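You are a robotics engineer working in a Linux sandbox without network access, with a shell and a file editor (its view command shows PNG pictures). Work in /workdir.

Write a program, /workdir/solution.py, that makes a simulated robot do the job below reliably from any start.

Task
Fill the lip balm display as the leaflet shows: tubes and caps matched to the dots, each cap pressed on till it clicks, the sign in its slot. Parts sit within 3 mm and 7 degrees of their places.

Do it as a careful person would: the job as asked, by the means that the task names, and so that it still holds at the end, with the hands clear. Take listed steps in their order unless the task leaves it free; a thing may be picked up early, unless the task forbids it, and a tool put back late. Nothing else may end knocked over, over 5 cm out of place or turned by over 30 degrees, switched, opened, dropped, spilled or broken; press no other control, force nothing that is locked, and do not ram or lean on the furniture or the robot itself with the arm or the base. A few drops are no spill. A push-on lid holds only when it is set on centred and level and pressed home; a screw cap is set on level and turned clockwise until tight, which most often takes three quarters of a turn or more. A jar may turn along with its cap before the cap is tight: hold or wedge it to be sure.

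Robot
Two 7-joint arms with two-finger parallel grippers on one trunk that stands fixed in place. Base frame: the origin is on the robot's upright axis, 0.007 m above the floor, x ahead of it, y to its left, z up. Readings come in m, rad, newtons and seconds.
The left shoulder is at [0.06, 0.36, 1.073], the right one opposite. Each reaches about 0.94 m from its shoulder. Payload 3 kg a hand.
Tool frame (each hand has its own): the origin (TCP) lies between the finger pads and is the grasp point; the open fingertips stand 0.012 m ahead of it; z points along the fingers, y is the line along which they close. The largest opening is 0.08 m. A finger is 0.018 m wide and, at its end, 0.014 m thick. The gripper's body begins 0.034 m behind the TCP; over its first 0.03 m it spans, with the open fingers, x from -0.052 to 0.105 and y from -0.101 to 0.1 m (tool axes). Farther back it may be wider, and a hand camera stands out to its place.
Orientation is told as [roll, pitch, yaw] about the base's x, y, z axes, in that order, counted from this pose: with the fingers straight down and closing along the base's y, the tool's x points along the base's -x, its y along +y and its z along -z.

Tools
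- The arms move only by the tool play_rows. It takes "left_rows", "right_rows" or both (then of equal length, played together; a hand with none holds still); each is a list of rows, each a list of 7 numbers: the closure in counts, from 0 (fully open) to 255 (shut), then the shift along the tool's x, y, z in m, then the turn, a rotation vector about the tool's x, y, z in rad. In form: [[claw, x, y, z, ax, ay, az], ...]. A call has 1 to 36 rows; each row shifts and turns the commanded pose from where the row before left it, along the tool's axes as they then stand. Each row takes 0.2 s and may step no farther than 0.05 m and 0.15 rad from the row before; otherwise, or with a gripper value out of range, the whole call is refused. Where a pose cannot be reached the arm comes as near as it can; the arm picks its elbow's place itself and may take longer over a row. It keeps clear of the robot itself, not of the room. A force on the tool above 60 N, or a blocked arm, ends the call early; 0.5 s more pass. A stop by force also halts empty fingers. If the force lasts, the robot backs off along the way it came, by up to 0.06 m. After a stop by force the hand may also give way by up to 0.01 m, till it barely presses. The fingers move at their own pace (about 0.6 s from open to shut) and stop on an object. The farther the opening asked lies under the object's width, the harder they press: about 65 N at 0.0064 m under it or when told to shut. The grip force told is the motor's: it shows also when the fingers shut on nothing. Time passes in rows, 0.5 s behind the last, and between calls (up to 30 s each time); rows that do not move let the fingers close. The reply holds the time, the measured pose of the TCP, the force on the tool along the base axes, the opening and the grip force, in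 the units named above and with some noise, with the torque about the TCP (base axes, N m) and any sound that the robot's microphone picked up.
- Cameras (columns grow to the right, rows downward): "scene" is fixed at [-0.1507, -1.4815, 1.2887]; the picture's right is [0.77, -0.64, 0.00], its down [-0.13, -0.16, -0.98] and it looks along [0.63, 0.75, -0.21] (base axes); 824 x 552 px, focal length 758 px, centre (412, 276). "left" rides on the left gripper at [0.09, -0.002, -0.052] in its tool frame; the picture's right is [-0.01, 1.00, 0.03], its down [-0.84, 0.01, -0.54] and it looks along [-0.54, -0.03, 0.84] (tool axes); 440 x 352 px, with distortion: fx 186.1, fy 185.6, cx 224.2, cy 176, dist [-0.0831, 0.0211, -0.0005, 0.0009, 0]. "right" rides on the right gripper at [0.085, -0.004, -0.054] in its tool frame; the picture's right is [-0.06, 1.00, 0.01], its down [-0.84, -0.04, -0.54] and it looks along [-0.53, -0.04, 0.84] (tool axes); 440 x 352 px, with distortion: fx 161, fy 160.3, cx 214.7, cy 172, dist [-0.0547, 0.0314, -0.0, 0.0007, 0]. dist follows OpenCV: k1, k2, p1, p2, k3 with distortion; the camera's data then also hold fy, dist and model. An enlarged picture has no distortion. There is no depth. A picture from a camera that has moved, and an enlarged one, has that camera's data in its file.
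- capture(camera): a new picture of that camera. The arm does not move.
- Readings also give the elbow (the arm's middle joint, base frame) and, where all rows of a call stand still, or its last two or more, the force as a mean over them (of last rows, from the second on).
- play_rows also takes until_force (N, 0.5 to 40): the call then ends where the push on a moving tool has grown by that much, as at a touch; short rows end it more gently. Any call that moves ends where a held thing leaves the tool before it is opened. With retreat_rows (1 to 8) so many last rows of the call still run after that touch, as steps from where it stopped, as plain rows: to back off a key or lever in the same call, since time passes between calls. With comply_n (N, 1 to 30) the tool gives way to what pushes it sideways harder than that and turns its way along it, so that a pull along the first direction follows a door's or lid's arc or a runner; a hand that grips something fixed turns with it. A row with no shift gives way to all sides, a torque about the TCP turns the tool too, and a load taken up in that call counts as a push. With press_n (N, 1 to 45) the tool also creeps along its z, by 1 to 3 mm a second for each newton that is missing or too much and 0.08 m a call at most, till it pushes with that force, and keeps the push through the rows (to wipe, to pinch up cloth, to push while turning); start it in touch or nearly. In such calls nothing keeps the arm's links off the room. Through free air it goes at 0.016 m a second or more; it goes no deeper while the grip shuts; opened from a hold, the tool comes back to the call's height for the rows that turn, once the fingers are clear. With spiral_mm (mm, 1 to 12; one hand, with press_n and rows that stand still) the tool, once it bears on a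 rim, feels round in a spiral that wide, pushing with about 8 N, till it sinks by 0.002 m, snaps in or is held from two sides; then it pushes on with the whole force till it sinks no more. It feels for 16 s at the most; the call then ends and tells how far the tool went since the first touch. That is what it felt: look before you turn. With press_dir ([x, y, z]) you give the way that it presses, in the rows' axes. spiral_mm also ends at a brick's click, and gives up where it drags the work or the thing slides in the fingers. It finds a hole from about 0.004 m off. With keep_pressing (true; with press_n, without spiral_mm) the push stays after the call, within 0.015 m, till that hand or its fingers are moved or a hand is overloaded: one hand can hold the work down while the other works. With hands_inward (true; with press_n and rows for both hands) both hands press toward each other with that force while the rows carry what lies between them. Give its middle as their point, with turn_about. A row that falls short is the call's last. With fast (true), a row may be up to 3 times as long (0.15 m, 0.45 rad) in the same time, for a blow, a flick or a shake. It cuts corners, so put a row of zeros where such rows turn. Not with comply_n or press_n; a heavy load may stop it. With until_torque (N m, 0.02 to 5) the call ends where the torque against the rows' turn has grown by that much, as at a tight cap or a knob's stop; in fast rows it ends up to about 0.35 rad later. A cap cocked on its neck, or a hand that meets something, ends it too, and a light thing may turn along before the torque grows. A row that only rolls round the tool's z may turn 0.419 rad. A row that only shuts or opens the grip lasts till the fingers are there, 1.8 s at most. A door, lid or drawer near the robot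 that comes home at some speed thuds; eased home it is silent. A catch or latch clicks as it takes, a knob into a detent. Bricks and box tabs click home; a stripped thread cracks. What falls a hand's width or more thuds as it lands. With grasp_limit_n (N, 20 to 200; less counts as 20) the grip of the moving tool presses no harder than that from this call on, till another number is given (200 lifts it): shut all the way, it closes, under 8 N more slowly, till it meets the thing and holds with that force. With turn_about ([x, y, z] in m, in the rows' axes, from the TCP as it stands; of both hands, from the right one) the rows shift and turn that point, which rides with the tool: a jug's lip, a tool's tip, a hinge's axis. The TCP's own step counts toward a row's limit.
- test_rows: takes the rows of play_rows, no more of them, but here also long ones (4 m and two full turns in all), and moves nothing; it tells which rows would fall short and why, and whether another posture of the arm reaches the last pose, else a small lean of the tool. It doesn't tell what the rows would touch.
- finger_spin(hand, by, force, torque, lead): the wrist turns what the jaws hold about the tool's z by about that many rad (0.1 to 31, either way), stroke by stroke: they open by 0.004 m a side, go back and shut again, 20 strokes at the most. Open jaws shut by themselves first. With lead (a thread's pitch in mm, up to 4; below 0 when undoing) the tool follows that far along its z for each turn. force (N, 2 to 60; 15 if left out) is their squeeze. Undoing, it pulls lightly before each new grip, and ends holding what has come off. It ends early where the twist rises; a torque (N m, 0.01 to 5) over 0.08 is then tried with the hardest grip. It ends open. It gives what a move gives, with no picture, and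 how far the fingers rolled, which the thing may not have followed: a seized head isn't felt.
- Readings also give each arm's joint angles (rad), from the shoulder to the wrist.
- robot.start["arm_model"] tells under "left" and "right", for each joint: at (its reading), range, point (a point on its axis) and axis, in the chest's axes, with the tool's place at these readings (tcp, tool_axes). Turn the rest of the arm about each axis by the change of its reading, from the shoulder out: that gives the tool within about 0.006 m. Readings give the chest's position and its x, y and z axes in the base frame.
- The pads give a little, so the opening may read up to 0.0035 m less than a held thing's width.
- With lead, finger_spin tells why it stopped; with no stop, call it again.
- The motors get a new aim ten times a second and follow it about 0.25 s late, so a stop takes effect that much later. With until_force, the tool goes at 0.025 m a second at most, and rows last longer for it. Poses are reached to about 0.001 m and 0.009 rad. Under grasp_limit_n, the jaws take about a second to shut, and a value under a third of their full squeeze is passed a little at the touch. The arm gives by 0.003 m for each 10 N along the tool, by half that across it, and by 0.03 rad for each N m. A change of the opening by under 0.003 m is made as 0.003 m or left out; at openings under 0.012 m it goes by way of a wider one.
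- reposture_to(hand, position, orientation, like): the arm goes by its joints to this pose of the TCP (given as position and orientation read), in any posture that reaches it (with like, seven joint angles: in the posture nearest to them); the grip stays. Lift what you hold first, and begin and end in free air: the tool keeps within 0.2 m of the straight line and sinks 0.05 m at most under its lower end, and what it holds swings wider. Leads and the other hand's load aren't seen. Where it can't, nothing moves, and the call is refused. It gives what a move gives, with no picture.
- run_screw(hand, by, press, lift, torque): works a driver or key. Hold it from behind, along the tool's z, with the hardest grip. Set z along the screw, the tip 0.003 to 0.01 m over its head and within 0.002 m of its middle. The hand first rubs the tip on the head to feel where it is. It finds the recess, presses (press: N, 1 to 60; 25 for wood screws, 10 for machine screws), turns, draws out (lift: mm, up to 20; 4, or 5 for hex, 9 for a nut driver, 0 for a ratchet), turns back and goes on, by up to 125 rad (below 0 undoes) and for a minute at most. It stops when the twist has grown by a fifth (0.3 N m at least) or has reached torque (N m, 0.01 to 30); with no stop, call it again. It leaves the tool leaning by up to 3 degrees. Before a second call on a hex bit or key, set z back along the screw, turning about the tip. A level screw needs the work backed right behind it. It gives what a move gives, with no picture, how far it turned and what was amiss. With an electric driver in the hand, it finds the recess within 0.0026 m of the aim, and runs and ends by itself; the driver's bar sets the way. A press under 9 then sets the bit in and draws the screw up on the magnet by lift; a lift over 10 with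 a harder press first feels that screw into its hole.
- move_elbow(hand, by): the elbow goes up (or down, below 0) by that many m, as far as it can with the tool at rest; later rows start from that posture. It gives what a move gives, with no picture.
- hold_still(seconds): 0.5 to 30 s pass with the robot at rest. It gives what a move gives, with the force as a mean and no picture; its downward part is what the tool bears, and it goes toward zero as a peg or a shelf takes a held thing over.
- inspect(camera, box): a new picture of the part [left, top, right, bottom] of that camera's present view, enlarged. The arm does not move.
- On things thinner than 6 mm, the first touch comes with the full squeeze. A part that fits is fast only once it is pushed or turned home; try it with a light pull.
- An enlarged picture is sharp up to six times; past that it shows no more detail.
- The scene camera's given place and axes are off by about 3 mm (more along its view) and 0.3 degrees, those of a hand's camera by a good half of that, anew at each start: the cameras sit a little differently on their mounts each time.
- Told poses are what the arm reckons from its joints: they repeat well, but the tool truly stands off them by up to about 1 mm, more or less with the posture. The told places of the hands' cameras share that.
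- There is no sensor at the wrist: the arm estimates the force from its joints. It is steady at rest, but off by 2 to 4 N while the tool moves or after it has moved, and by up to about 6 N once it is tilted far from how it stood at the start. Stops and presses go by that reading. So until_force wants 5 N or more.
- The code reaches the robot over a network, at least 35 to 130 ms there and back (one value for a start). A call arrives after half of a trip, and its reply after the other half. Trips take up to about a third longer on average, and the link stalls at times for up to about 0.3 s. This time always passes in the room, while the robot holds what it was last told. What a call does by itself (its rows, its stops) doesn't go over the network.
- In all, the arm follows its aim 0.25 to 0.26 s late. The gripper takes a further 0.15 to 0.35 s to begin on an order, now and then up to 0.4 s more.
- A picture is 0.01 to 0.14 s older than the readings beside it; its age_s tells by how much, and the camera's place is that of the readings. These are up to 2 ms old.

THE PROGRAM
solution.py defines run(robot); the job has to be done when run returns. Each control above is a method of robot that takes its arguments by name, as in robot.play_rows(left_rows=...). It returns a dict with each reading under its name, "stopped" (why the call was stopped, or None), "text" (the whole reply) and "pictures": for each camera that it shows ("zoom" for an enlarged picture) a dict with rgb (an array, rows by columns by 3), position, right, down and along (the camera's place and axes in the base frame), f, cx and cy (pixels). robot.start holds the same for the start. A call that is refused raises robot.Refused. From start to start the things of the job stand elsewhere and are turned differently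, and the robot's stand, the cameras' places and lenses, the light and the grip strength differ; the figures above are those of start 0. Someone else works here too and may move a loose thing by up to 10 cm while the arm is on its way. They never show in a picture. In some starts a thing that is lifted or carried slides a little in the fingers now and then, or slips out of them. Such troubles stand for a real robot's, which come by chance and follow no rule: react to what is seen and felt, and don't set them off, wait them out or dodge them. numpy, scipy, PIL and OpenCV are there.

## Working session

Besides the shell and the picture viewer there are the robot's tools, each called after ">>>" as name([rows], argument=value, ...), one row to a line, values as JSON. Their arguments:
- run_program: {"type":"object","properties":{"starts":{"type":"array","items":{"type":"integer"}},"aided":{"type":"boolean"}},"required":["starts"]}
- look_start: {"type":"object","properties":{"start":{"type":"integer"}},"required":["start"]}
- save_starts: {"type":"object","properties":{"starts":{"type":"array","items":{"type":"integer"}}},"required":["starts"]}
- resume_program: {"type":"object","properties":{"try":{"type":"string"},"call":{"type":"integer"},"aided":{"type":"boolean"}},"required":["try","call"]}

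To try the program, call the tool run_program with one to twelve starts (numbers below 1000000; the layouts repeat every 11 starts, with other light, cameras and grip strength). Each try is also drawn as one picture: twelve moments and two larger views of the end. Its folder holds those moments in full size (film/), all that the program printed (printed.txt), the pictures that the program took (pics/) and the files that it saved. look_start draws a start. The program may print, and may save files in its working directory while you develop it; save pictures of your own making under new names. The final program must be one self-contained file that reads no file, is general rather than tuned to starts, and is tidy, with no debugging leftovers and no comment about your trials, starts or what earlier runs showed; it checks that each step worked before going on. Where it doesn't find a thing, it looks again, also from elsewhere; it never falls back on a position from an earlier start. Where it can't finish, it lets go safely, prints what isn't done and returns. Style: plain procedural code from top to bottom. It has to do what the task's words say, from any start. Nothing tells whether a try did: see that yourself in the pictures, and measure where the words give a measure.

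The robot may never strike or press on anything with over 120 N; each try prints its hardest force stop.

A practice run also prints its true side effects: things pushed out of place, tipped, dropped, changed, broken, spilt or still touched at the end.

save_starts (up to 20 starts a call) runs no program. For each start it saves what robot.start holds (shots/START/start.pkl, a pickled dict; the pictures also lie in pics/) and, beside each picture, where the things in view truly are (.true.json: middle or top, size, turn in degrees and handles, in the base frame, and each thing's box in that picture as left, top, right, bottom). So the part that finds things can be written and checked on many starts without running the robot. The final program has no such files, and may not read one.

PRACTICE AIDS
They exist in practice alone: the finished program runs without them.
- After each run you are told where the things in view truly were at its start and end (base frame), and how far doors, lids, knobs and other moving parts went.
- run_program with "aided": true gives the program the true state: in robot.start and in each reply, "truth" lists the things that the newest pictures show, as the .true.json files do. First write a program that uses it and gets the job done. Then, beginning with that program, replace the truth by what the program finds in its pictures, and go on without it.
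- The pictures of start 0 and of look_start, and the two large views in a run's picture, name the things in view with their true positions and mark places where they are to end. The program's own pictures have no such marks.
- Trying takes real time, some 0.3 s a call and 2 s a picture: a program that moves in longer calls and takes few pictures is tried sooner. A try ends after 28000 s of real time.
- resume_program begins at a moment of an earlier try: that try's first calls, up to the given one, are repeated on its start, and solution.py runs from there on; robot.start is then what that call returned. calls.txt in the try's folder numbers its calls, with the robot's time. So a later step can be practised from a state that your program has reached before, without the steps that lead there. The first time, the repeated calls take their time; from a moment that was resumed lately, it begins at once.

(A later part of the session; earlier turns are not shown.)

```bash
cd /workdir; grep -n "^def " solution.py
```

```text
73:def unit(vectors):
77:def turn(rotation_vector):
81:def yawed(angle):
86:def yaw_of(axes):
90:def wrap(angle):
94:def angle_between(a, b):
98:def rotation_between(a, b):
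103:def direction(slant, heading):
108:def axes_along(axis):
113:def is_upright(pose):
117:def tool_axes(yaw, tilt=0.0):
122:def size(nominal_mm):
126:def placed(pose, nominal_mm):
131:def shifted(pose, by):
135:def drawn_back(tool, distance):
139:def turned_about(pose, point, rotation_vector):
144:def in_frame(frame, pose):
148:def from_frame(frame, pose):
152:def tool_holding(pose, in_hand):
158:def corners(low, high):
162:def gaps_to(boxes, points):
168:def lowest_corner(boxes, normal):
172:def middle_of(thing, pose):
176:def lowest(part, pose):
182:def named(thing):
189:def seat_of(thing):
198:def held_pose(arm):
202:def known_poses():
210:def bounds_of(thing):
219:def solids(*left_out):
234:def box_spots(pose, low, high, spacing, radius=0.0):
242:def obstacles(near, *left_out):
249:def hand_boxes(width):
255:def boxes_with_camera(arm, width):
260:def hidden_test(*left_out):
280:def support_height(points):
293:def note(reply):
302:def start_arms(robot):
319:def other_arm(arm):
323:def innermost_first():
328:def play(robot, arm, poses, step=0.046, still=0, **options):
356:def move(robot, arm, poses, step=0.046):
370:def lower_till_touch(robot, arm, distance, force):
375:def rise(robot, arm, distance):
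379:def wrist_turn(arm, pose):
387:def stretch(arm, point, pointing):
394:def raised_to(arm, pose, height):
403:def lifted_clear(arm, pose):
417:def travel(robot, arm, pose):
432:def is_wound_up(arm):
437:def park(robot, arm):
448:def claw_for(width):
452:def make_ready(robot, arm, width):
460:def set_fingers(robot, arm, width, **options):
472:def camera_pose(picture):
477:def make_view(arm, picture):
490:def set_colours(view):
495:def look(robot, arm, points, margin=0.01):
511:def project(view, points):
516:def rays(view, pixels):
521:def on_level(view, pixels, height):
526:def pixels_per_metre(view, point):
530:def in_picture(view, pixels, margin=0):
535:def sample(image, pixels):
540:def colour_map(view, colour):
551:def colour_mask(view, colour):
564:def blobs(view, colour, least=6):
571:def balance_white(view):
586:def line(start, end, outward, inside, count):
591:def arc(centre, a, b, radius, angles, inside, outward=None):
598:def find_edges(view, pixels, normals, inside, reach, sheen):
629:def match_outline(view, strokes, reach, hidden):
645:def fit_outline(views, outline, spread, search, hidden):
685:def fit_pose(views, thing, pose, shift, turning, search, pivot=(0, 0, 0)):
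704:def pad_outline(tool, width):
716:def stand_outline(pose):
739:def round_outline(pose, view, radius, low, high, inside, chamfers, count):
766:def tube_outline(pose, view, colour):
776:def shows_face(view, pose):
781:def sign_outline(pose, view, face_on):
799:def outline_of(thing, pose, view, first_guess):
811:def guess_stand(view):
837:def measure_kit(views):
864:def follow_stand(views):
879:def colour_scores(views, thing, feet, axes, hidden=None):
907:def sightings(views, thing):
918:def with_room(thing, guesses):
926:def resting_guesses(thing, seen):
943:def leaning_guesses(thing, seen):
960:def fit_resting(views, thing, pose, search, height_known=True):
973:def end_for_end(thing, pose):
978:def mouth_evidence(views, cap, pose):
993:def best_guess(views, thing, guesses, last_seen, height_known):
1018:def polish_tube(views, tube, pose):
1034:def find_part(views, thing, last_seen):
1049:def fit_in_slot(views):
1060:def sign_guesses(views, slants):
1076:def fit_face(views, pose, search, height_known):
1081:def has_pale_face(views, pose):
1091:def find_sign(views, last_seen):
1106:def presence(views, thing, pose):
1127:def review(views, near):
1144:def fit_pads(view, start):
1154:def calibrate_camera(robot, arm):
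1167:def overview(robot, arm, place, band, spin=0, tilt=0):
1182:def is_in_place(thing, pose):
1189:def find_things(views, last_seen):
1209:def find_clutter(views):
1231:def survey(robot):
1256:def clearance(arm, pose, width, spots):
1269:def clutter_cost(pose, width):
1276:def pose_cost(arm, pose, width, spots):
1288:def grasp_at(nominal_mm, axes):
1293:def is_by_ends(in_hand):
1297:def span_of(thing, in_hand):
1302:def best_holding(arm, part, pose, in_hand, width, spots):
1322:def best_goal(arm, part, in_hand, goals, spots, bound=np.inf):
1334:def part_grasps(part, upright):
1347:def around_goal(part, goal):
1352:def plan_part(part, goals):
1369:def plan_press(cap):
1385:def slot_entry(lean, depth, dip=0.0, inset=0.0):
1396:def depth_at(lean):
1401:def best_lean(arm, in_hand, spots):
1410:def sign_pinches(arm):
1421:def least_slot_cost():
1425:def top_edge(pose):
1429:def tipped_sign(pose, lean):
1439:def plan_sign():
1461:def plan_take_over(giver):
1475:def is_bare_mat(views, point):
1488:def free_place(part):
1502:def mat_goals(part):
1519:def look_at(robot, arm, things, margin=0.01):
1524:def follow(thing, grasp, before):
1534:def mark_bump(arm, width):
1540:def approach(robot, arm, thing, grasp, width):
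1566:def let_go(robot, arm, width):
1571:def grip(robot, arm, thing, in_hand):
1586:def take(robot, arm, part):
1596:def neighbours(part):
1604:def choose_pick(candidates):
1625:def pick_part(robot, candidates):
1638:def measure_in_hand(arm, view):
1664:def straight_over(arm, point):
1673:def carry_over(robot, arm, goals):
1684:def check_stand(view):
1692:def measure_standing(view, thing):
1708:def mouth_of(thing, view=None):
1716:def line_up(robot, arm):
1739:def push_in(robot, arm, mouth, depth):
1749:def feel_in(robot, arm):
1755:def fit_part(robot, arm):
1787:def confirm_seated(robot, arm, thing):
1792:def press_cap(robot, cap):
1828:def set_down(robot, arm):
1851:def pick_sign(robot):
1869:def watch(robot, watcher, point):
1876:def view_of_sign(robot, arm, pose):
1886:def measure_sign_in_hand(arm, view):
1908:def near_end(arm):
1913:def measure_near_end(arm, view):
1928:def corner_depths(robot, arm):
1935:def hand_over(robot, giver):
1958:def carry_sign(robot, arm):
1974:def enter_slot(robot, arm, lean, aside):
2007:def straighten_sign(robot, arm):
2024:def insert_sign(robot, arm):
2035:def confirm_sign(robot, watcher):
2046:def stand_sign_down(robot, arm):
2059:def lane():
2064:def off_lane(pose):
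2070:def pushes(pose):
2095:def overlap(pose, spots):
2101:def plan_push(pose):
2123:def slide_fingertips(robot, arm, path, width):
2147:def feel_table_edge(robot, arm, y):
2161:def pinch_overhang(robot, arm, grasp, in_hand):
2175:def recover_sign(robot):
2203:def is_finished(thing):
2207:def unfinished():
2213:def work_on(robot, things):
2242:def draw_back(robot):
2251:def run(robot):
```

```bash
cd /workdir && sed -n 1,72p solution.py; sed -n 470,880p solution.py
```

```text
"""Fill the lip balm display: back row tubes, their caps, front row tubes, their caps, then the sign.

Everything is found with the two hand cameras.  Known shapes are fitted to the edges in enlarged
pictures, grasps are chosen for reach and clearance, and each step is looked at or felt afterwards.
A step that goes wrong raises RuntimeError; the robot then lets go safely, looks again and repeats it.

A pose is a pair (position, axes).  A thing is named by a pair (kind, colour).
"""
from itertools import chain, combinations, product

import cv2
import numpy as np
from scipy.spatial.transform import Rotation

MM = 0.001
DEG = np.pi / 180
UP = np.array([0.0, 0.0, 1.0])
FINGERS_DOWN = np.diag([-1.0, 1.0, -1.0])

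# Colours as (hue in degrees, half width of the hue band, saturation from, saturation to).
COLOURS = {
    "red": (354, 17, 0.48, 1.1), "orange": (28, 12, 0.56, 1.1), "yellow": (53, 12, 0.52, 1.1),
    "green": (142, 32, 0.27, 1.1), "blue": (213, 17, 0.36, 1.1), "purple": (260, 22, 0.27, 1.1),
    "pink": (330, 28, 0.20, 0.48), "stripe": (160, 32, 0.17, 1.1),
}
BACK_ROW = ("red", "orange", "yellow", "green")
FRONT_ROW = ("blue", "purple", "pink")
SIGN, STAND = ("sign", "stripe"), ("stand", "wooden")
LEAFLET_STEPS = [[(kind, colour) for colour in row] for row in (BACK_ROW, FRONT_ROW) for kind in ("tube", "cap")]
LEAFLET_STEPS.append([SIGN])

# The kit's nominal shapes in mm.  All of them are multiplied by one scale, which is measured.
# Stand frame: x toward its back, y to the left, z up from the mat.
HOLES = {"red": (10, 66, 47), "orange": (10, 22, 47), "yellow": (10, -22, 47), "green": (10, -66, 47),
         "blue": (-34, 44, 32), "purple": (-34, 0, 32), "pink": (-34, -44, 32)}
HOLE_RADIUS, HOLE_DEPTH, DOT_RADIUS, DOT_AHEAD = 8.45, 20.0, 4.0, 16.3
STAND_BLOCKS = (((-60, -90, 0), (60, 90, 32)), ((-14, -90, 0), (32.6, 90, 47)), ((38.2, -79, 0), (57.8, 79, 59)))
SLOT_X, SLOT_TOP, SLOT_DEPTH, SLOT_HALF_WIDTH, SLOT_HALF_LENGTH = 48.0, 59.0, 18.0, 2.8, 71.0
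TUBE_RADIUS, TUBE_BODY, TUBE_LENGTH, FOOT_CHAMFER, NECK_RADIUS, NECK_CHAMFER = 8.05, 50.0, 64.0, 1.0, 6.7, 1.4
CAP_RADIUS, CAP_LENGTH, CAP_CHAMFER, CAP_PROUD = 8.25, 19.5, 1.0, 2.0
SIGN_HALF_LENGTH, SIGN_HEIGHT, SIGN_STRIPE, SIGN_THICKNESS = 70.0, 88.0, 6.0, 2.0
RADIUS = {"tube": TUBE_RADIUS, "cap": CAP_RADIUS, "sign": SIGN_THICKNESS / 2}
LENGTH = {"tube": TUBE_LENGTH, "cap": CAP_LENGTH, "sign": SIGN_HEIGHT}
COLOURED_LENGTH = {"tube": TUBE_BODY, "cap": CAP_LENGTH}

# The hand in the tool frame, in mm.  A finger's y counts from its pad's face.
PAD_HALF_WIDTH, PAD_BACK, PAD_FRONT, PAD_THICKNESS, PAD_MIDDLE = 8.7, -5.27, 10.27, 10.15, 3.4
FINGER_BOXES = (((-9, 0, -6), (9, 14.5, 12.2)), ((-10, 4, -15), (10, 21, -6)), ((-11, 8, -34), (11, 26.5, -15)))
BODY_BOXES = (((-15, -101, -46), (15, 101, -34)), ((-22, -103, -110), (22, 103, -46)),
              ((-50, -90, -230), (50, 90, -110)), ((-52, -16, -80), (-27, 16, -36)), ((20, -6, -88), (72, 6, -58)))

# Grasps: the pads' height on a standing and on a fallen part (nominal mm), and how much wider the fingers open.
GRASP_HEIGHTS = {"tube": (44, 49), "cap": (14,)}
FALLEN_HEIGHTS = {"tube": (44, 37, 29, 21, 13, 6), "cap": (14, 9)}
PICK_SPARE, RELEASE_SPARE, SIGN_OPENING, SIGN_PICK_OPENING = 8 * MM, 5 * MM, 22 * MM, 34 * MM
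PINCH_HEIGHT, HANDOVER_COST = SIGN_HEIGHT - 16.0, 5.0

# Where the hands go (x, |y|, z) to search the work top, with the band of x that they look at from there
# and any turn and tilt in degrees, and the corners of the area in which things are looked for.
LOOKOUTS = (((0.63, 0.16, 1.02), (0.67, 0.92)), ((0.73, 0.28, 1.0), (0.67, 0.92)), ((0.54, 0.20, 1.03), (0.49, 0.76)),
            ((0.77, 0.20, 1.0), (0.76, 0.96), 170, -15), ((0.64, 0.42, 1.04), (0.55, 0.95)))
WORK_AREA = (0.45, -0.62), (0.96, 0.62)

# How far an arm's two long links may be stretched (they span 0.719 m), and how far the wrist lies behind the tool.
REACH, WRIST = 0.712, 0.207

arms = {}
world = {}


# ---------------------------------------------------------------- geometry

# ---------------------------------------------------------------- pictures

def camera_pose(picture):
    left, _, right = np.linalg.svd(np.array([picture["right"], picture["down"], picture["along"]], float).T)
    return np.array(picture["position"], float), left @ right


def make_view(arm, picture):
    """A picture with its corrected camera, where the hands were at that moment, and its colours."""
    camera = camera_pose(picture)
    tool = tool_holding(camera, (arm["camera_place"], arm["camera_axes"]))
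    view = {"eye": camera[0] + tool[1] @ arm["camera_shift"], "axes": camera[1], "f": float(picture["f"]),
            "centre": np.array([picture["cx"], picture["cy"]], float), "arm": arm, "tool": tool,
            "hands": [(each["at"], *box) for each in arms.values()
                      for box in hand_boxes(each["width"] + (0 if each["held"] else 2 * MM))],
            "raw": cv2.GaussianBlur(picture["rgb"].astype(np.float32), (0, 0), 0.8)}
    set_colours(view)
    return view


def set_colours(view):
    view["rgb"] = view["raw"] / np.float32(view["arm"]["white"])
    view["hsv"], view["maps"] = cv2.cvtColor(view["rgb"], cv2.COLOR_RGB2HSV), {}


def look(robot, arm, points, margin=0.01):
    """An enlarged picture from the hand's camera that frames these points with a margin (m) around them."""
    eye, axes = from_frame(arm["at"], (arm["camera_place"], arm["camera_axes"]))
    local = (np.reshape(points, (-1, 3)) - eye) @ axes
    depth = np.maximum(local[:, 2:], 0.02)
    flat = np.clip(np.concatenate([local[:, :2] - margin, local[:, :2] + margin]) / np.tile(depth, (2, 1)), -1.4, 1.4)
    pixels = cv2.projectPoints(np.c_[flat, np.ones(len(flat))], np.zeros(3), np.zeros(3),
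                               arm["lens"], arm["distortion"])[0][:, 0]
    full = arm["picture_size"]
    low, high = np.clip(pixels.min(axis=0), 0, full), np.clip(pixels.max(axis=0), 0, full)
    half = full / 2 * np.clip(np.max((high - low) / full), 0.17, 0.99)
    middle = np.clip((low + high) / 2, half, full - half)
    reply = robot.inspect(camera=arm["name"], box=np.r_[middle - half, middle + half].astype(int).tolist())
    return make_view(arm, reply["pictures"]["zoom"])


def project(view, points):
    local = (points - view["eye"]) @ view["axes"]
    return view["centre"] + view["f"] * local[..., :2] / np.maximum(local[..., 2:], 0.005)


def rays(view, pixels):
    flat = (np.asarray(pixels, float) - view["centre"]) / view["f"]
    return np.concatenate([flat, np.ones_like(flat[..., :1])], axis=-1) @ view["axes"].T


def on_level(view, pixels, height):
    ray = rays(view, pixels)
    return view["eye"] + ray * ((height - view["eye"][2]) / np.minimum(ray[..., 2:], -0.01))


def pixels_per_metre(view, point):
    return view["f"] / max((point - view["eye"]) @ view["axes"][:, 2], 0.01)


def in_picture(view, pixels, margin=0):
    height, width = view["rgb"].shape[:2]
    return np.all((pixels >= margin) & (pixels <= np.array([width, height]) - 1 - margin), axis=-1)


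def sample(image, pixels):
    pixels = np.float32(pixels)
    return cv2.remap(image, pixels[..., 0], pixels[..., 1], cv2.INTER_LINEAR, borderMode=cv2.BORDER_REPLICATE)


def colour_map(view, colour):
    """How well each pixel matches one of the kit's colours, from 0 to 1."""
    if colour not in view["maps"]:
        hue, half_width, least, most = COLOURS[colour]
        h, s, v = cv2.split(view["hsv"])
        off = np.abs((h - hue + 180) % 360 - 180)
        match = np.clip((half_width - off) / 6 + 0.5, 0, 1) * np.clip((s - least) / 0.14 + 0.5, 0, 1)
        view["maps"][colour] = match * np.clip((most - s) / 0.06 + 0.5, 0, 1) * np.clip((v - 12) / 12, 0, 1)
    return view["maps"][colour]


def colour_mask(view, colour):
    """The pixels of a colour, leaving out broad areas such as a wooden top of a similar shade."""
    if (colour, "mask") not in view["maps"]:
        mask = colour_map(view, colour) > 0.5
        if colour in ("orange", "yellow"):
            span = int(0.04 * view["f"] / max(view["eye"][2] - world["mat"], 0.1)) | 1
            saturation = view["hsv"][..., 1]
            broad = cv2.morphologyEx(cv2.medianBlur(saturation, 5), cv2.MORPH_OPEN, np.ones((span, span), np.uint8))
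            mask &= saturation > broad + 0.1
        view["maps"][colour, "mask"] = cv2.morphologyEx(np.uint8(mask), cv2.MORPH_OPEN, np.ones((2, 2), np.uint8))
    return view["maps"][colour, "mask"]


def blobs(view, colour, least=6):
    """The connected patches of a colour, each as an array of pixels."""
    count, labels, stats, _ = cv2.connectedComponentsWithStats(colour_mask(view, colour))
    biggest = sorted(range(1, count), key=lambda i: -stats[i, cv2.CC_STAT_AREA])[:25]
    return [np.argwhere(labels == i)[:, ::-1].astype(float) for i in biggest if stats[i, cv2.CC_STAT_AREA] >= least]


def balance_white(view):
    """Take the pale mat, which fills most of the work area, as the camera's white."""
    height, width = view["raw"].shape[:2]
    spots = on_level(view, np.dstack(np.meshgrid(np.arange(width), np.arange(height))), world["mat"])
    pixels = view["raw"][(np.abs(spots[..., 0] - 0.76) < 0.1) & (np.abs(spots[..., 1]) < 0.3)]
    palest = pixels.min(axis=1)
    white = np.median(pixels[palest >= np.median(palest)], axis=0)
    view["arm"]["white"] = white / white.mean()
    set_colours(view)


# ---------------------------------------------------------------- fitting outlines to edges
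# An outline is a list of strokes (points, outward directions, what lies inside, directions along it).
# What lies inside is a colour's name, "dark", "light" or "any".

def line(start, end, outward, inside, count):
    points = np.linspace(start, end, count)
    return points, np.tile(outward, (count, 1)), inside, np.tile(unit(points[-1] - points[0]), (count, 1))


def arc(centre, a, b, radius, angles, inside, outward=None):
    spokes = np.cos(angles)[:, None] * a + np.sin(angles)[:, None] * b
    along = -np.sin(angles)[:, None] * a + np.cos(angles)[:, None] * b
    outward = spokes if outward is None else np.broadcast_to(outward, spokes.shape)
    return centre + radius * spokes, outward, inside, along


def find_edges(view, pixels, normals, inside, reach, sheen):
    """Along each normal, the offset in pixels of the best edge of the wanted kind, and whether there is one.

    A glossy part may show its colour only from sheen pixels inside its edge.
    """
    steps = np.arange(-np.ceil(reach) - 3, np.ceil(reach) + 3.1, 0.5)
    track = pixels[:, None] + steps[:, None] * normals[:, None]
    side = normals[:, None, ::-1] * [1.2, -1.2]
    strip = (sample(view["rgb"], track) + sample(view["rgb"], track + side) + sample(view["rgb"], track - side)) / 3
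    change = strip[:, 8:-4] - strip[:, 4:-8]
    strength = np.linalg.norm(change, axis=2)
    if inside in COLOURS:
        deep, within, beyond = (sample(colour_map(view, inside), track[:, 6:-6] + away * normals[:, None])
                                for away in (-sheen, -3, 3))
        fitting = np.clip(np.maximum(deep, within) - beyond, 0, 1)
    elif inside == "any":
        fitting = np.ones_like(strength)
    else:
        fitting = (change.sum(axis=2) > 0) == (inside == "dark")
    offsets = steps[6:-6]
    peak = np.zeros_like(strength, bool)
    peak[:, 1:-1] = (strength[:, 1:-1] >= strength[:, :-2]) & (strength[:, 1:-1] > strength[:, 2:])
    contrast = strength / (strip[:, 6:-6].mean(axis=2) + 40)
    score = peak * fitting * np.minimum(contrast, 0.5) * (contrast > 0.045) * np.exp(-0.7 * (offsets / reach) ** 2)
    best = np.clip(score.argmax(axis=1), 1, len(offsets) - 2)
    rows = np.arange(len(best))
    before, at, after = strength[rows, best - 1], strength[rows, best], strength[rows, best + 1]
    fine = np.clip((after - before) / np.maximum(2 * (2 * at - before - after), 1e-6), -1, 1)
    return offsets[best] + 0.5 * fine, score[rows, best] > 0.015


def match_outline(view, strokes, reach, hidden):
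    """For the outline's points: the normals, the edges' places, which are in sight and which have an edge."""
    points, outward, along = (np.concatenate([stroke[i] for stroke in strokes]) for i in (0, 1, 3))
    insides = np.concatenate([[stroke[2]] * len(stroke[0]) for stroke in strokes])
    pixels = project(view, points)
    normals = unit(project(view, points + 1e-4 * along) - pixels)[:, ::-1] * [1, -1]
    normals *= np.where(np.sum(normals * (project(view, points + 1e-4 * outward) - pixels), axis=1) < 0, -1, 1)[:, None]
    in_sight = in_picture(view, pixels, 4) & ~hidden(view, points)
    offsets, found = np.zeros(len(points)), np.zeros(len(points), bool)
    sheen = max(1.5 * MM * pixels_per_metre(view, points[0]), 3)
    for inside in set(insides[in_sight]):
        chosen = in_sight & (insides == inside)
        offsets[chosen], found[chosen] = find_edges(view, pixels[chosen], normals[chosen], inside, reach, sheen)
    return normals, pixels + offsets[:, None] * normals, in_sight, found


def fit_outline(views, outline, spread, search, hidden):
    """Adjust the numbers that outline(numbers, view) takes, from zero, till it lies on the pictures' edges.

    spread says how far each number is expected to be off, search how far (m) to look for edges at first.
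    Returns the numbers, the share of the visible outline that lies on an edge, and that many points.
    """
    spread = np.asarray(spread, float)
    free = np.flatnonzero(spread > 0)
    numbers = np.zeros(len(spread))

    def pixels_of(values, view):
        return project(view, np.concatenate([stroke[0] for stroke in outline(values, view)]))

    for narrowing in (1.0, 0.7, 0.45, 0.25, 0.1, 0.0):
        misses, slopes, widths, visible = [], [], [], 0
        for view in views:
            strokes = outline(numbers, view)
            # Misses count in pixels, or in quarter millimetres where the pixels are finer than that.
            pixel = 1 / pixels_per_metre(view, strokes[0][0][0])
            grain = max(0.25 * MM / pixel, 1.0)
            reach = float(np.clip(search * narrowing / pixel / grain, 3, 45))
            normals, edges, in_sight, found = match_outline(view, strokes, reach * grain, hidden)
            normals, now = normals / grain, pixels_of(numbers, view)
            moved = [pixels_of(numbers + 0.01 * spread * (np.arange(len(spread)) == i), view) for i in free]
            slopes.append(np.array([100 * np.sum(normals * (then - now), axis=1) for then in moved]).T[found])
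            misses.append(np.sum(normals * (edges - now), axis=1)[found])
            widths.append(np.full(found.sum(), reach))
            visible += in_sight.sum()
        miss, slope, width = np.concatenate(misses), np.concatenate(slopes), np.concatenate(widths)
        step = np.zeros(len(free))
        for tightening in (0.6, 0.4, 0.25, 0.15, 0.1):
            tolerance = np.maximum(width * tightening, 0.7)
            weight = 1 / (1 + ((miss - slope @ step) / tolerance) ** 2) ** 2 / np.maximum(tolerance, 1.0) ** 2
            step = np.linalg.solve((slope.T * weight) @ slope + np.eye(len(free)),
                                   (slope.T * weight) @ miss - numbers[free] / spread[free])
        numbers[free] += step * spread[free]
    good = int(np.sum(np.abs(miss - slope @ step) < 1.3))
    return numbers, good / max(visible, 1), good


def fit_pose(views, thing, pose, shift, turning, search, pivot=(0, 0, 0)):
    """Refine a thing's pose.  shift is the expected error along the base axes, turning that about its own."""
    centre, hidden = placed(pose, pivot), hidden_test(thing, ("tube", thing[1]))
    inner = placed(pose, np.linspace(bounds_of(thing), bounds_of(thing).mean(axis=0), 3).reshape(-1, 3))
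    views = [view for view in views if in_picture(view, project(view, inner)).any()]
    if not views:
        return pose, 0.0

    def adjusted(numbers):
        return shifted(turned_about(pose, centre, pose[1] @ numbers[3:]), numbers[:3])

    spread = [*np.broadcast_to(shift, 3), *np.broadcast_to(turning, 3)]
    numbers, share, count = fit_outline(views, lambda n, view: outline_of(thing, adjusted(n), view, pose),
                                        spread, search, hidden)
    return adjusted(numbers), share if count >= 15 else 0.0


# ---------------------------------------------------------------- the shapes' outlines

def pad_outline(tool, width):
    """The pads' edges as the hand's own camera sees them."""
    strokes, x = [], PAD_HALF_WIDTH
    for side in (-1, 1):
        inner, short, outer = side * (width / 2 / MM + np.array([1.5, PAD_THICKNESS - 1, PAD_THICKNESS]))
        strokes += [line([x, outer, PAD_BACK + 1], [x, outer, PAD_FRONT - 3], [0, side, 0], "dark", 10),
                    line([-x, inner, PAD_BACK], [-x, short, PAD_BACK], [-1, 0, -1], "dark", 8),
                    line([x, inner, PAD_FRONT], [x, short, PAD_FRONT], [0, 0, 1], "dark", 8)]
    return [(tool[0] + points @ tool[1].T * MM, outward @ tool[1].T, inside, along @ tool[1].T)
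            for points, outward, inside, along in strokes]


def stand_outline(pose):
    """The dots, the empty holes, the slot and the upper edges of the blocks."""
    x, y, _ = pose[1].T
    circle = np.linspace(0, 2 * np.pi, 16, endpoint=False)
    strokes = []
    for colour, hole in HOLES.items():
        strokes.append(arc(placed(pose, hole) - size(DOT_AHEAD) * x, x, y, size(DOT_RADIUS), circle, colour))
        if ("tube", colour) not in world["done"]:
            strokes.append(arc(placed(pose, hole), x, y, size(HOLE_RADIUS), circle, "dark"))
    for (front, right, _), (back, left, top) in STAND_BLOCKS:
        ends = placed(pose, [(front, right + 5, top), (front, left - 5, top)])
        strokes.append(line(*ends, -x, "any", 12))
        for side in (left, right):
            ends = placed(pose, [(front + 3, side, top), (min(back - 3, front + 42), side, top)])
            strokes.append(line(*ends, y, "any", 5))
    for side in (-1, 1):
        edge, end = SLOT_X + side * SLOT_HALF_WIDTH, side * SLOT_HALF_LENGTH
        strokes.append(line(*placed(pose, [(edge, -68, SLOT_TOP), (edge, 68, SLOT_TOP)]), side * x, "dark", 12))
        ends = placed(pose, [(SLOT_X - 1.5, end, SLOT_TOP), (SLOT_X + 1.5, end, SLOT_TOP)])
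        strokes.append(line(*ends, side * y, "dark", 3))
    return strokes


def round_outline(pose, view, radius, low, high, inside, chamfers, count):
    """The silhouette of a cylinder that runs from low to high along the pose's z.

    chamfers tells how much each end's rim is cut back, or None to leave that end out.
    """
    axis = pose[1][:, 2]
    to_eye = view["eye"] - pose[0]
    facing = to_eye - axis * (to_eye @ axis)
    a, b = unit(facing), np.cross(axis, unit(facing))
    grazing = np.arccos(min(size(radius) / max(np.linalg.norm(facing), 1e-6), 1.0))
    strokes = []
    for side in (-1, 1):
        spoke = np.cos(grazing) * a + side * np.sin(grazing) * b
        foot = pose[0] + size(radius) * spoke
        strokes.append(line(foot + axis * size(low + 2), foot + axis * size(high - 2.5), spoke, inside, count))
    for cut, level, way in zip(chamfers, (low, high), (-1, 1)):
        if cut is not None:
            elevation = np.arctan2(way * (to_eye @ axis - size(level)), np.linalg.norm(facing))
            rim = (level - way * cut, radius) if abs(elevation) > 45 * DEG else (level, radius - cut)
            angles, shade = np.linspace(-1.0, 1.0, 11) + np.pi * (elevation > 0), inside
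            if 0 < elevation < 30 * DEG:
                # At a low angle an end mirrors the room, so that its near rim shows as well as its far one.
                angles, shade = np.r_[angles[::2], angles[1::2] + np.pi], "any"
            strokes.append(arc(pose[0] + axis * size(rim[0]), a, b, size(rim[1]), angles, shade, way * axis))
    return strokes


def tube_outline(pose, view, colour):
    axis = pose[1][:, 2]
    facing = unit(np.cross(np.cross(axis, view["eye"] - pose[0]), axis))
    collar = arc(placed(pose, (0, 0, TUBE_BODY)), facing, np.cross(axis, facing), size(NECK_RADIUS),
                 np.linspace(-0.9, 0.9, 11), colour, axis)
    body = round_outline(pose, view, TUBE_RADIUS, 0, TUBE_BODY, colour, (FOOT_CHAMFER, None), 14)
    neck = round_outline(pose, view, NECK_RADIUS, TUBE_BODY + 2, TUBE_LENGTH, "any", (None, NECK_CHAMFER), 5)
    return body + [collar] + neck


def shows_face(view, pose):
    """Whether the sign at this pose is seen from far enough round to show its green stripe."""
    return abs(unit(view["eye"] - placed(pose, (0, 0, SIGN_HEIGHT))) @ pose[1][:, 0]) > 0.3


def sign_outline(pose, view, face_on):
    """The sign's green stripe and its other edges, or, seen edge on, the sides of its bright top."""
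    x, y, z = pose[1].T
    half, top, low = SIGN_HALF_LENGTH, SIGN_HEIGHT, SIGN_HEIGHT - SIGN_STRIPE
    if not face_on:
        return [line(*placed(pose, [(face, 3 - half, top), (face, half - 3, top)]), face * x, "light", 30)
                for face in (-SIGN_THICKNESS / 2, SIGN_THICKNESS / 2)]
    face = np.sign((view["eye"] - pose[0]) @ x) * SIGN_THICKNESS / 2
    levels = (top, z, "stripe", 24), (low, -z, "stripe", 24), (0, -z, "any", 8)
    strokes = [line(*placed(pose, [(face, 2 - half, level), (face, half - 2, level)]), *rest)
               for level, *rest in levels]
    for side in (-1, 1):
        for start, end, inside, count in ((low + 1.5, top - 1.5, "stripe", 6), (12, low - 2, "any", 14)):
            ends = placed(pose, [(face, side * half, start), (face, side * half, end)])
            strokes.append(line(*ends, side * y, inside, count))
    return strokes


def outline_of(thing, pose, view, first_guess):
    """A tube's z runs from its foot, a cap's from its mouth, the sign's from its lower edge (x goes through it)."""
    kind, colour = thing
    if kind == "tube":
        return tube_outline(pose, view, colour)
    if kind == "cap":
        return round_outline(pose, view, CAP_RADIUS, 0, CAP_LENGTH, colour, (0, CAP_CHAMFER), 8)
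    return sign_outline(pose, view, shows_face(view, first_guess)) if kind == "sign" else stand_outline(pose)


# ---------------------------------------------------------------- finding things

def guess_stand(view):
    """Find the pattern of the seven dots.  Returns the stand's pose and its apparent scale, or None."""
    spots = {colour: size(np.subtract(hole, (DOT_AHEAD, 0, 0))) for colour, hole in HOLES.items()}
    wanted = {colour: complex(*spot[:2]) for colour, spot in spots.items()}
    seen = {}
    for colour, spot in spots.items():
        seen[colour] = []
        for blob in blobs(view, colour, 4):
            point = on_level(view, blob.mean(axis=0), world["mat"] + spot[2])
            if 0.1 < len(blob) / (np.pi * (size(DOT_RADIUS) * pixels_per_metre(view, point)) ** 2) < 2.5:
                seen[colour].append(complex(*point[:2]))
    best, best_score = None, 3.0
    for one, two in combinations(HOLES, 2):
        for a, b in product(seen[one], seen[two]):
            factor = (b - a) / (wanted[two] - wanted[one])
            origin = a - factor * wanted[one]
            if 0.8 < abs(factor) < 1.25:
                misses = [min([abs(point - origin - factor * wanted[colour]) for point in seen[colour]], default=1)
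                          for colour in HOLES]
                score = np.sum(np.exp(-(np.array(misses) / 0.005) ** 2))
                if score > best_score:
                    pose = np.array([origin.real, origin.imag, world["mat"]]), yawed(np.angle(factor))
                    best, best_score = (pose, abs(factor)), score
    return best


def measure_kit(views):
    """Measure the mat's height and the kit's scale from the stand as both cameras see it."""
    guesses = [(view, guess_stand(view)) for view in views]
    guesses = [(view, *guess) for view, guess in guesses if guess]
    if len({view["arm"]["name"] for view, _, _ in guesses}) < 2:
        return False
    sights = [unit(placed(pose, (0, 0, 40)) - view["eye"]) for view, pose, _ in guesses]
    across = [np.eye(3) - np.outer(sight, sight) for sight in sights]
    middle = np.linalg.solve(sum(across), sum(each @ view["eye"] for each, (view, _, _) in zip(across, guesses)))
    view, pose, factor = guesses[0]
    scale = world["scale"] * factor * (view["eye"][2] - middle[2]) / (view["eye"] - placed(pose, (0, 0, 40)))[2]
    pose = middle - 40 * MM * scale * UP, pose[1]

    def outline(numbers, seen_by):
        offset = numbers[5:] * seen_by["arm"]["side"]
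        axes = yawed(numbers[3]) @ pose[1] * (1 + numbers[4]) * scale / world["scale"]
        return stand_outline((pose[0] + numbers[:3] + offset, axes))

    spread = [0.005] * 3 + [0.05, 0.03] + [1.2 * MM] * 3
    numbers, share, _ = fit_outline([view for view, _, _ in guesses], outline, spread, 0.004, hidden_test(STAND))
    if share < 0.6:
        return False
    world["stand"] = pose[0] + numbers[:3], yawed(numbers[3]) @ pose[1]
    world["mat"], world["scale"] = world["stand"][0][2], scale * (1 + numbers[4])
    return True


def follow_stand(views):
    """Measure the stand's pose anew, wherever it now is.  Returns how far it has gone, or None if it isn't seen."""
    before = world["stand"]
    last = np.r_[before[0][:2], world["mat"]], before[1]
    nearby = [shifted(last, (x * MM, y * MM, 0)) for y, x in product((0, -7, 7), (0, 7, -7, 14, 21))]
    for guess in chain(nearby[:1], (guess[0] for guess in map(guess_stand, views) if guess), nearby[1:]):
        world["stand"] = guess
        pose, share = fit_pose(views, STAND, guess, (0.004, 0.004, MM), (0, 0, 0.04), 0.004)
        if share > 0.6:
            world["stand"] = pose
            return np.abs(placed(pose, bounds_of(STAND)) - placed(before, bounds_of(STAND))).max()
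    world["stand"] = before
    return None


def colour_scores(views, thing, feet, axes, hidden=None):
    """For each guess at a round part: how much of its colour lies inside and around it, and how much is in sight."""
```

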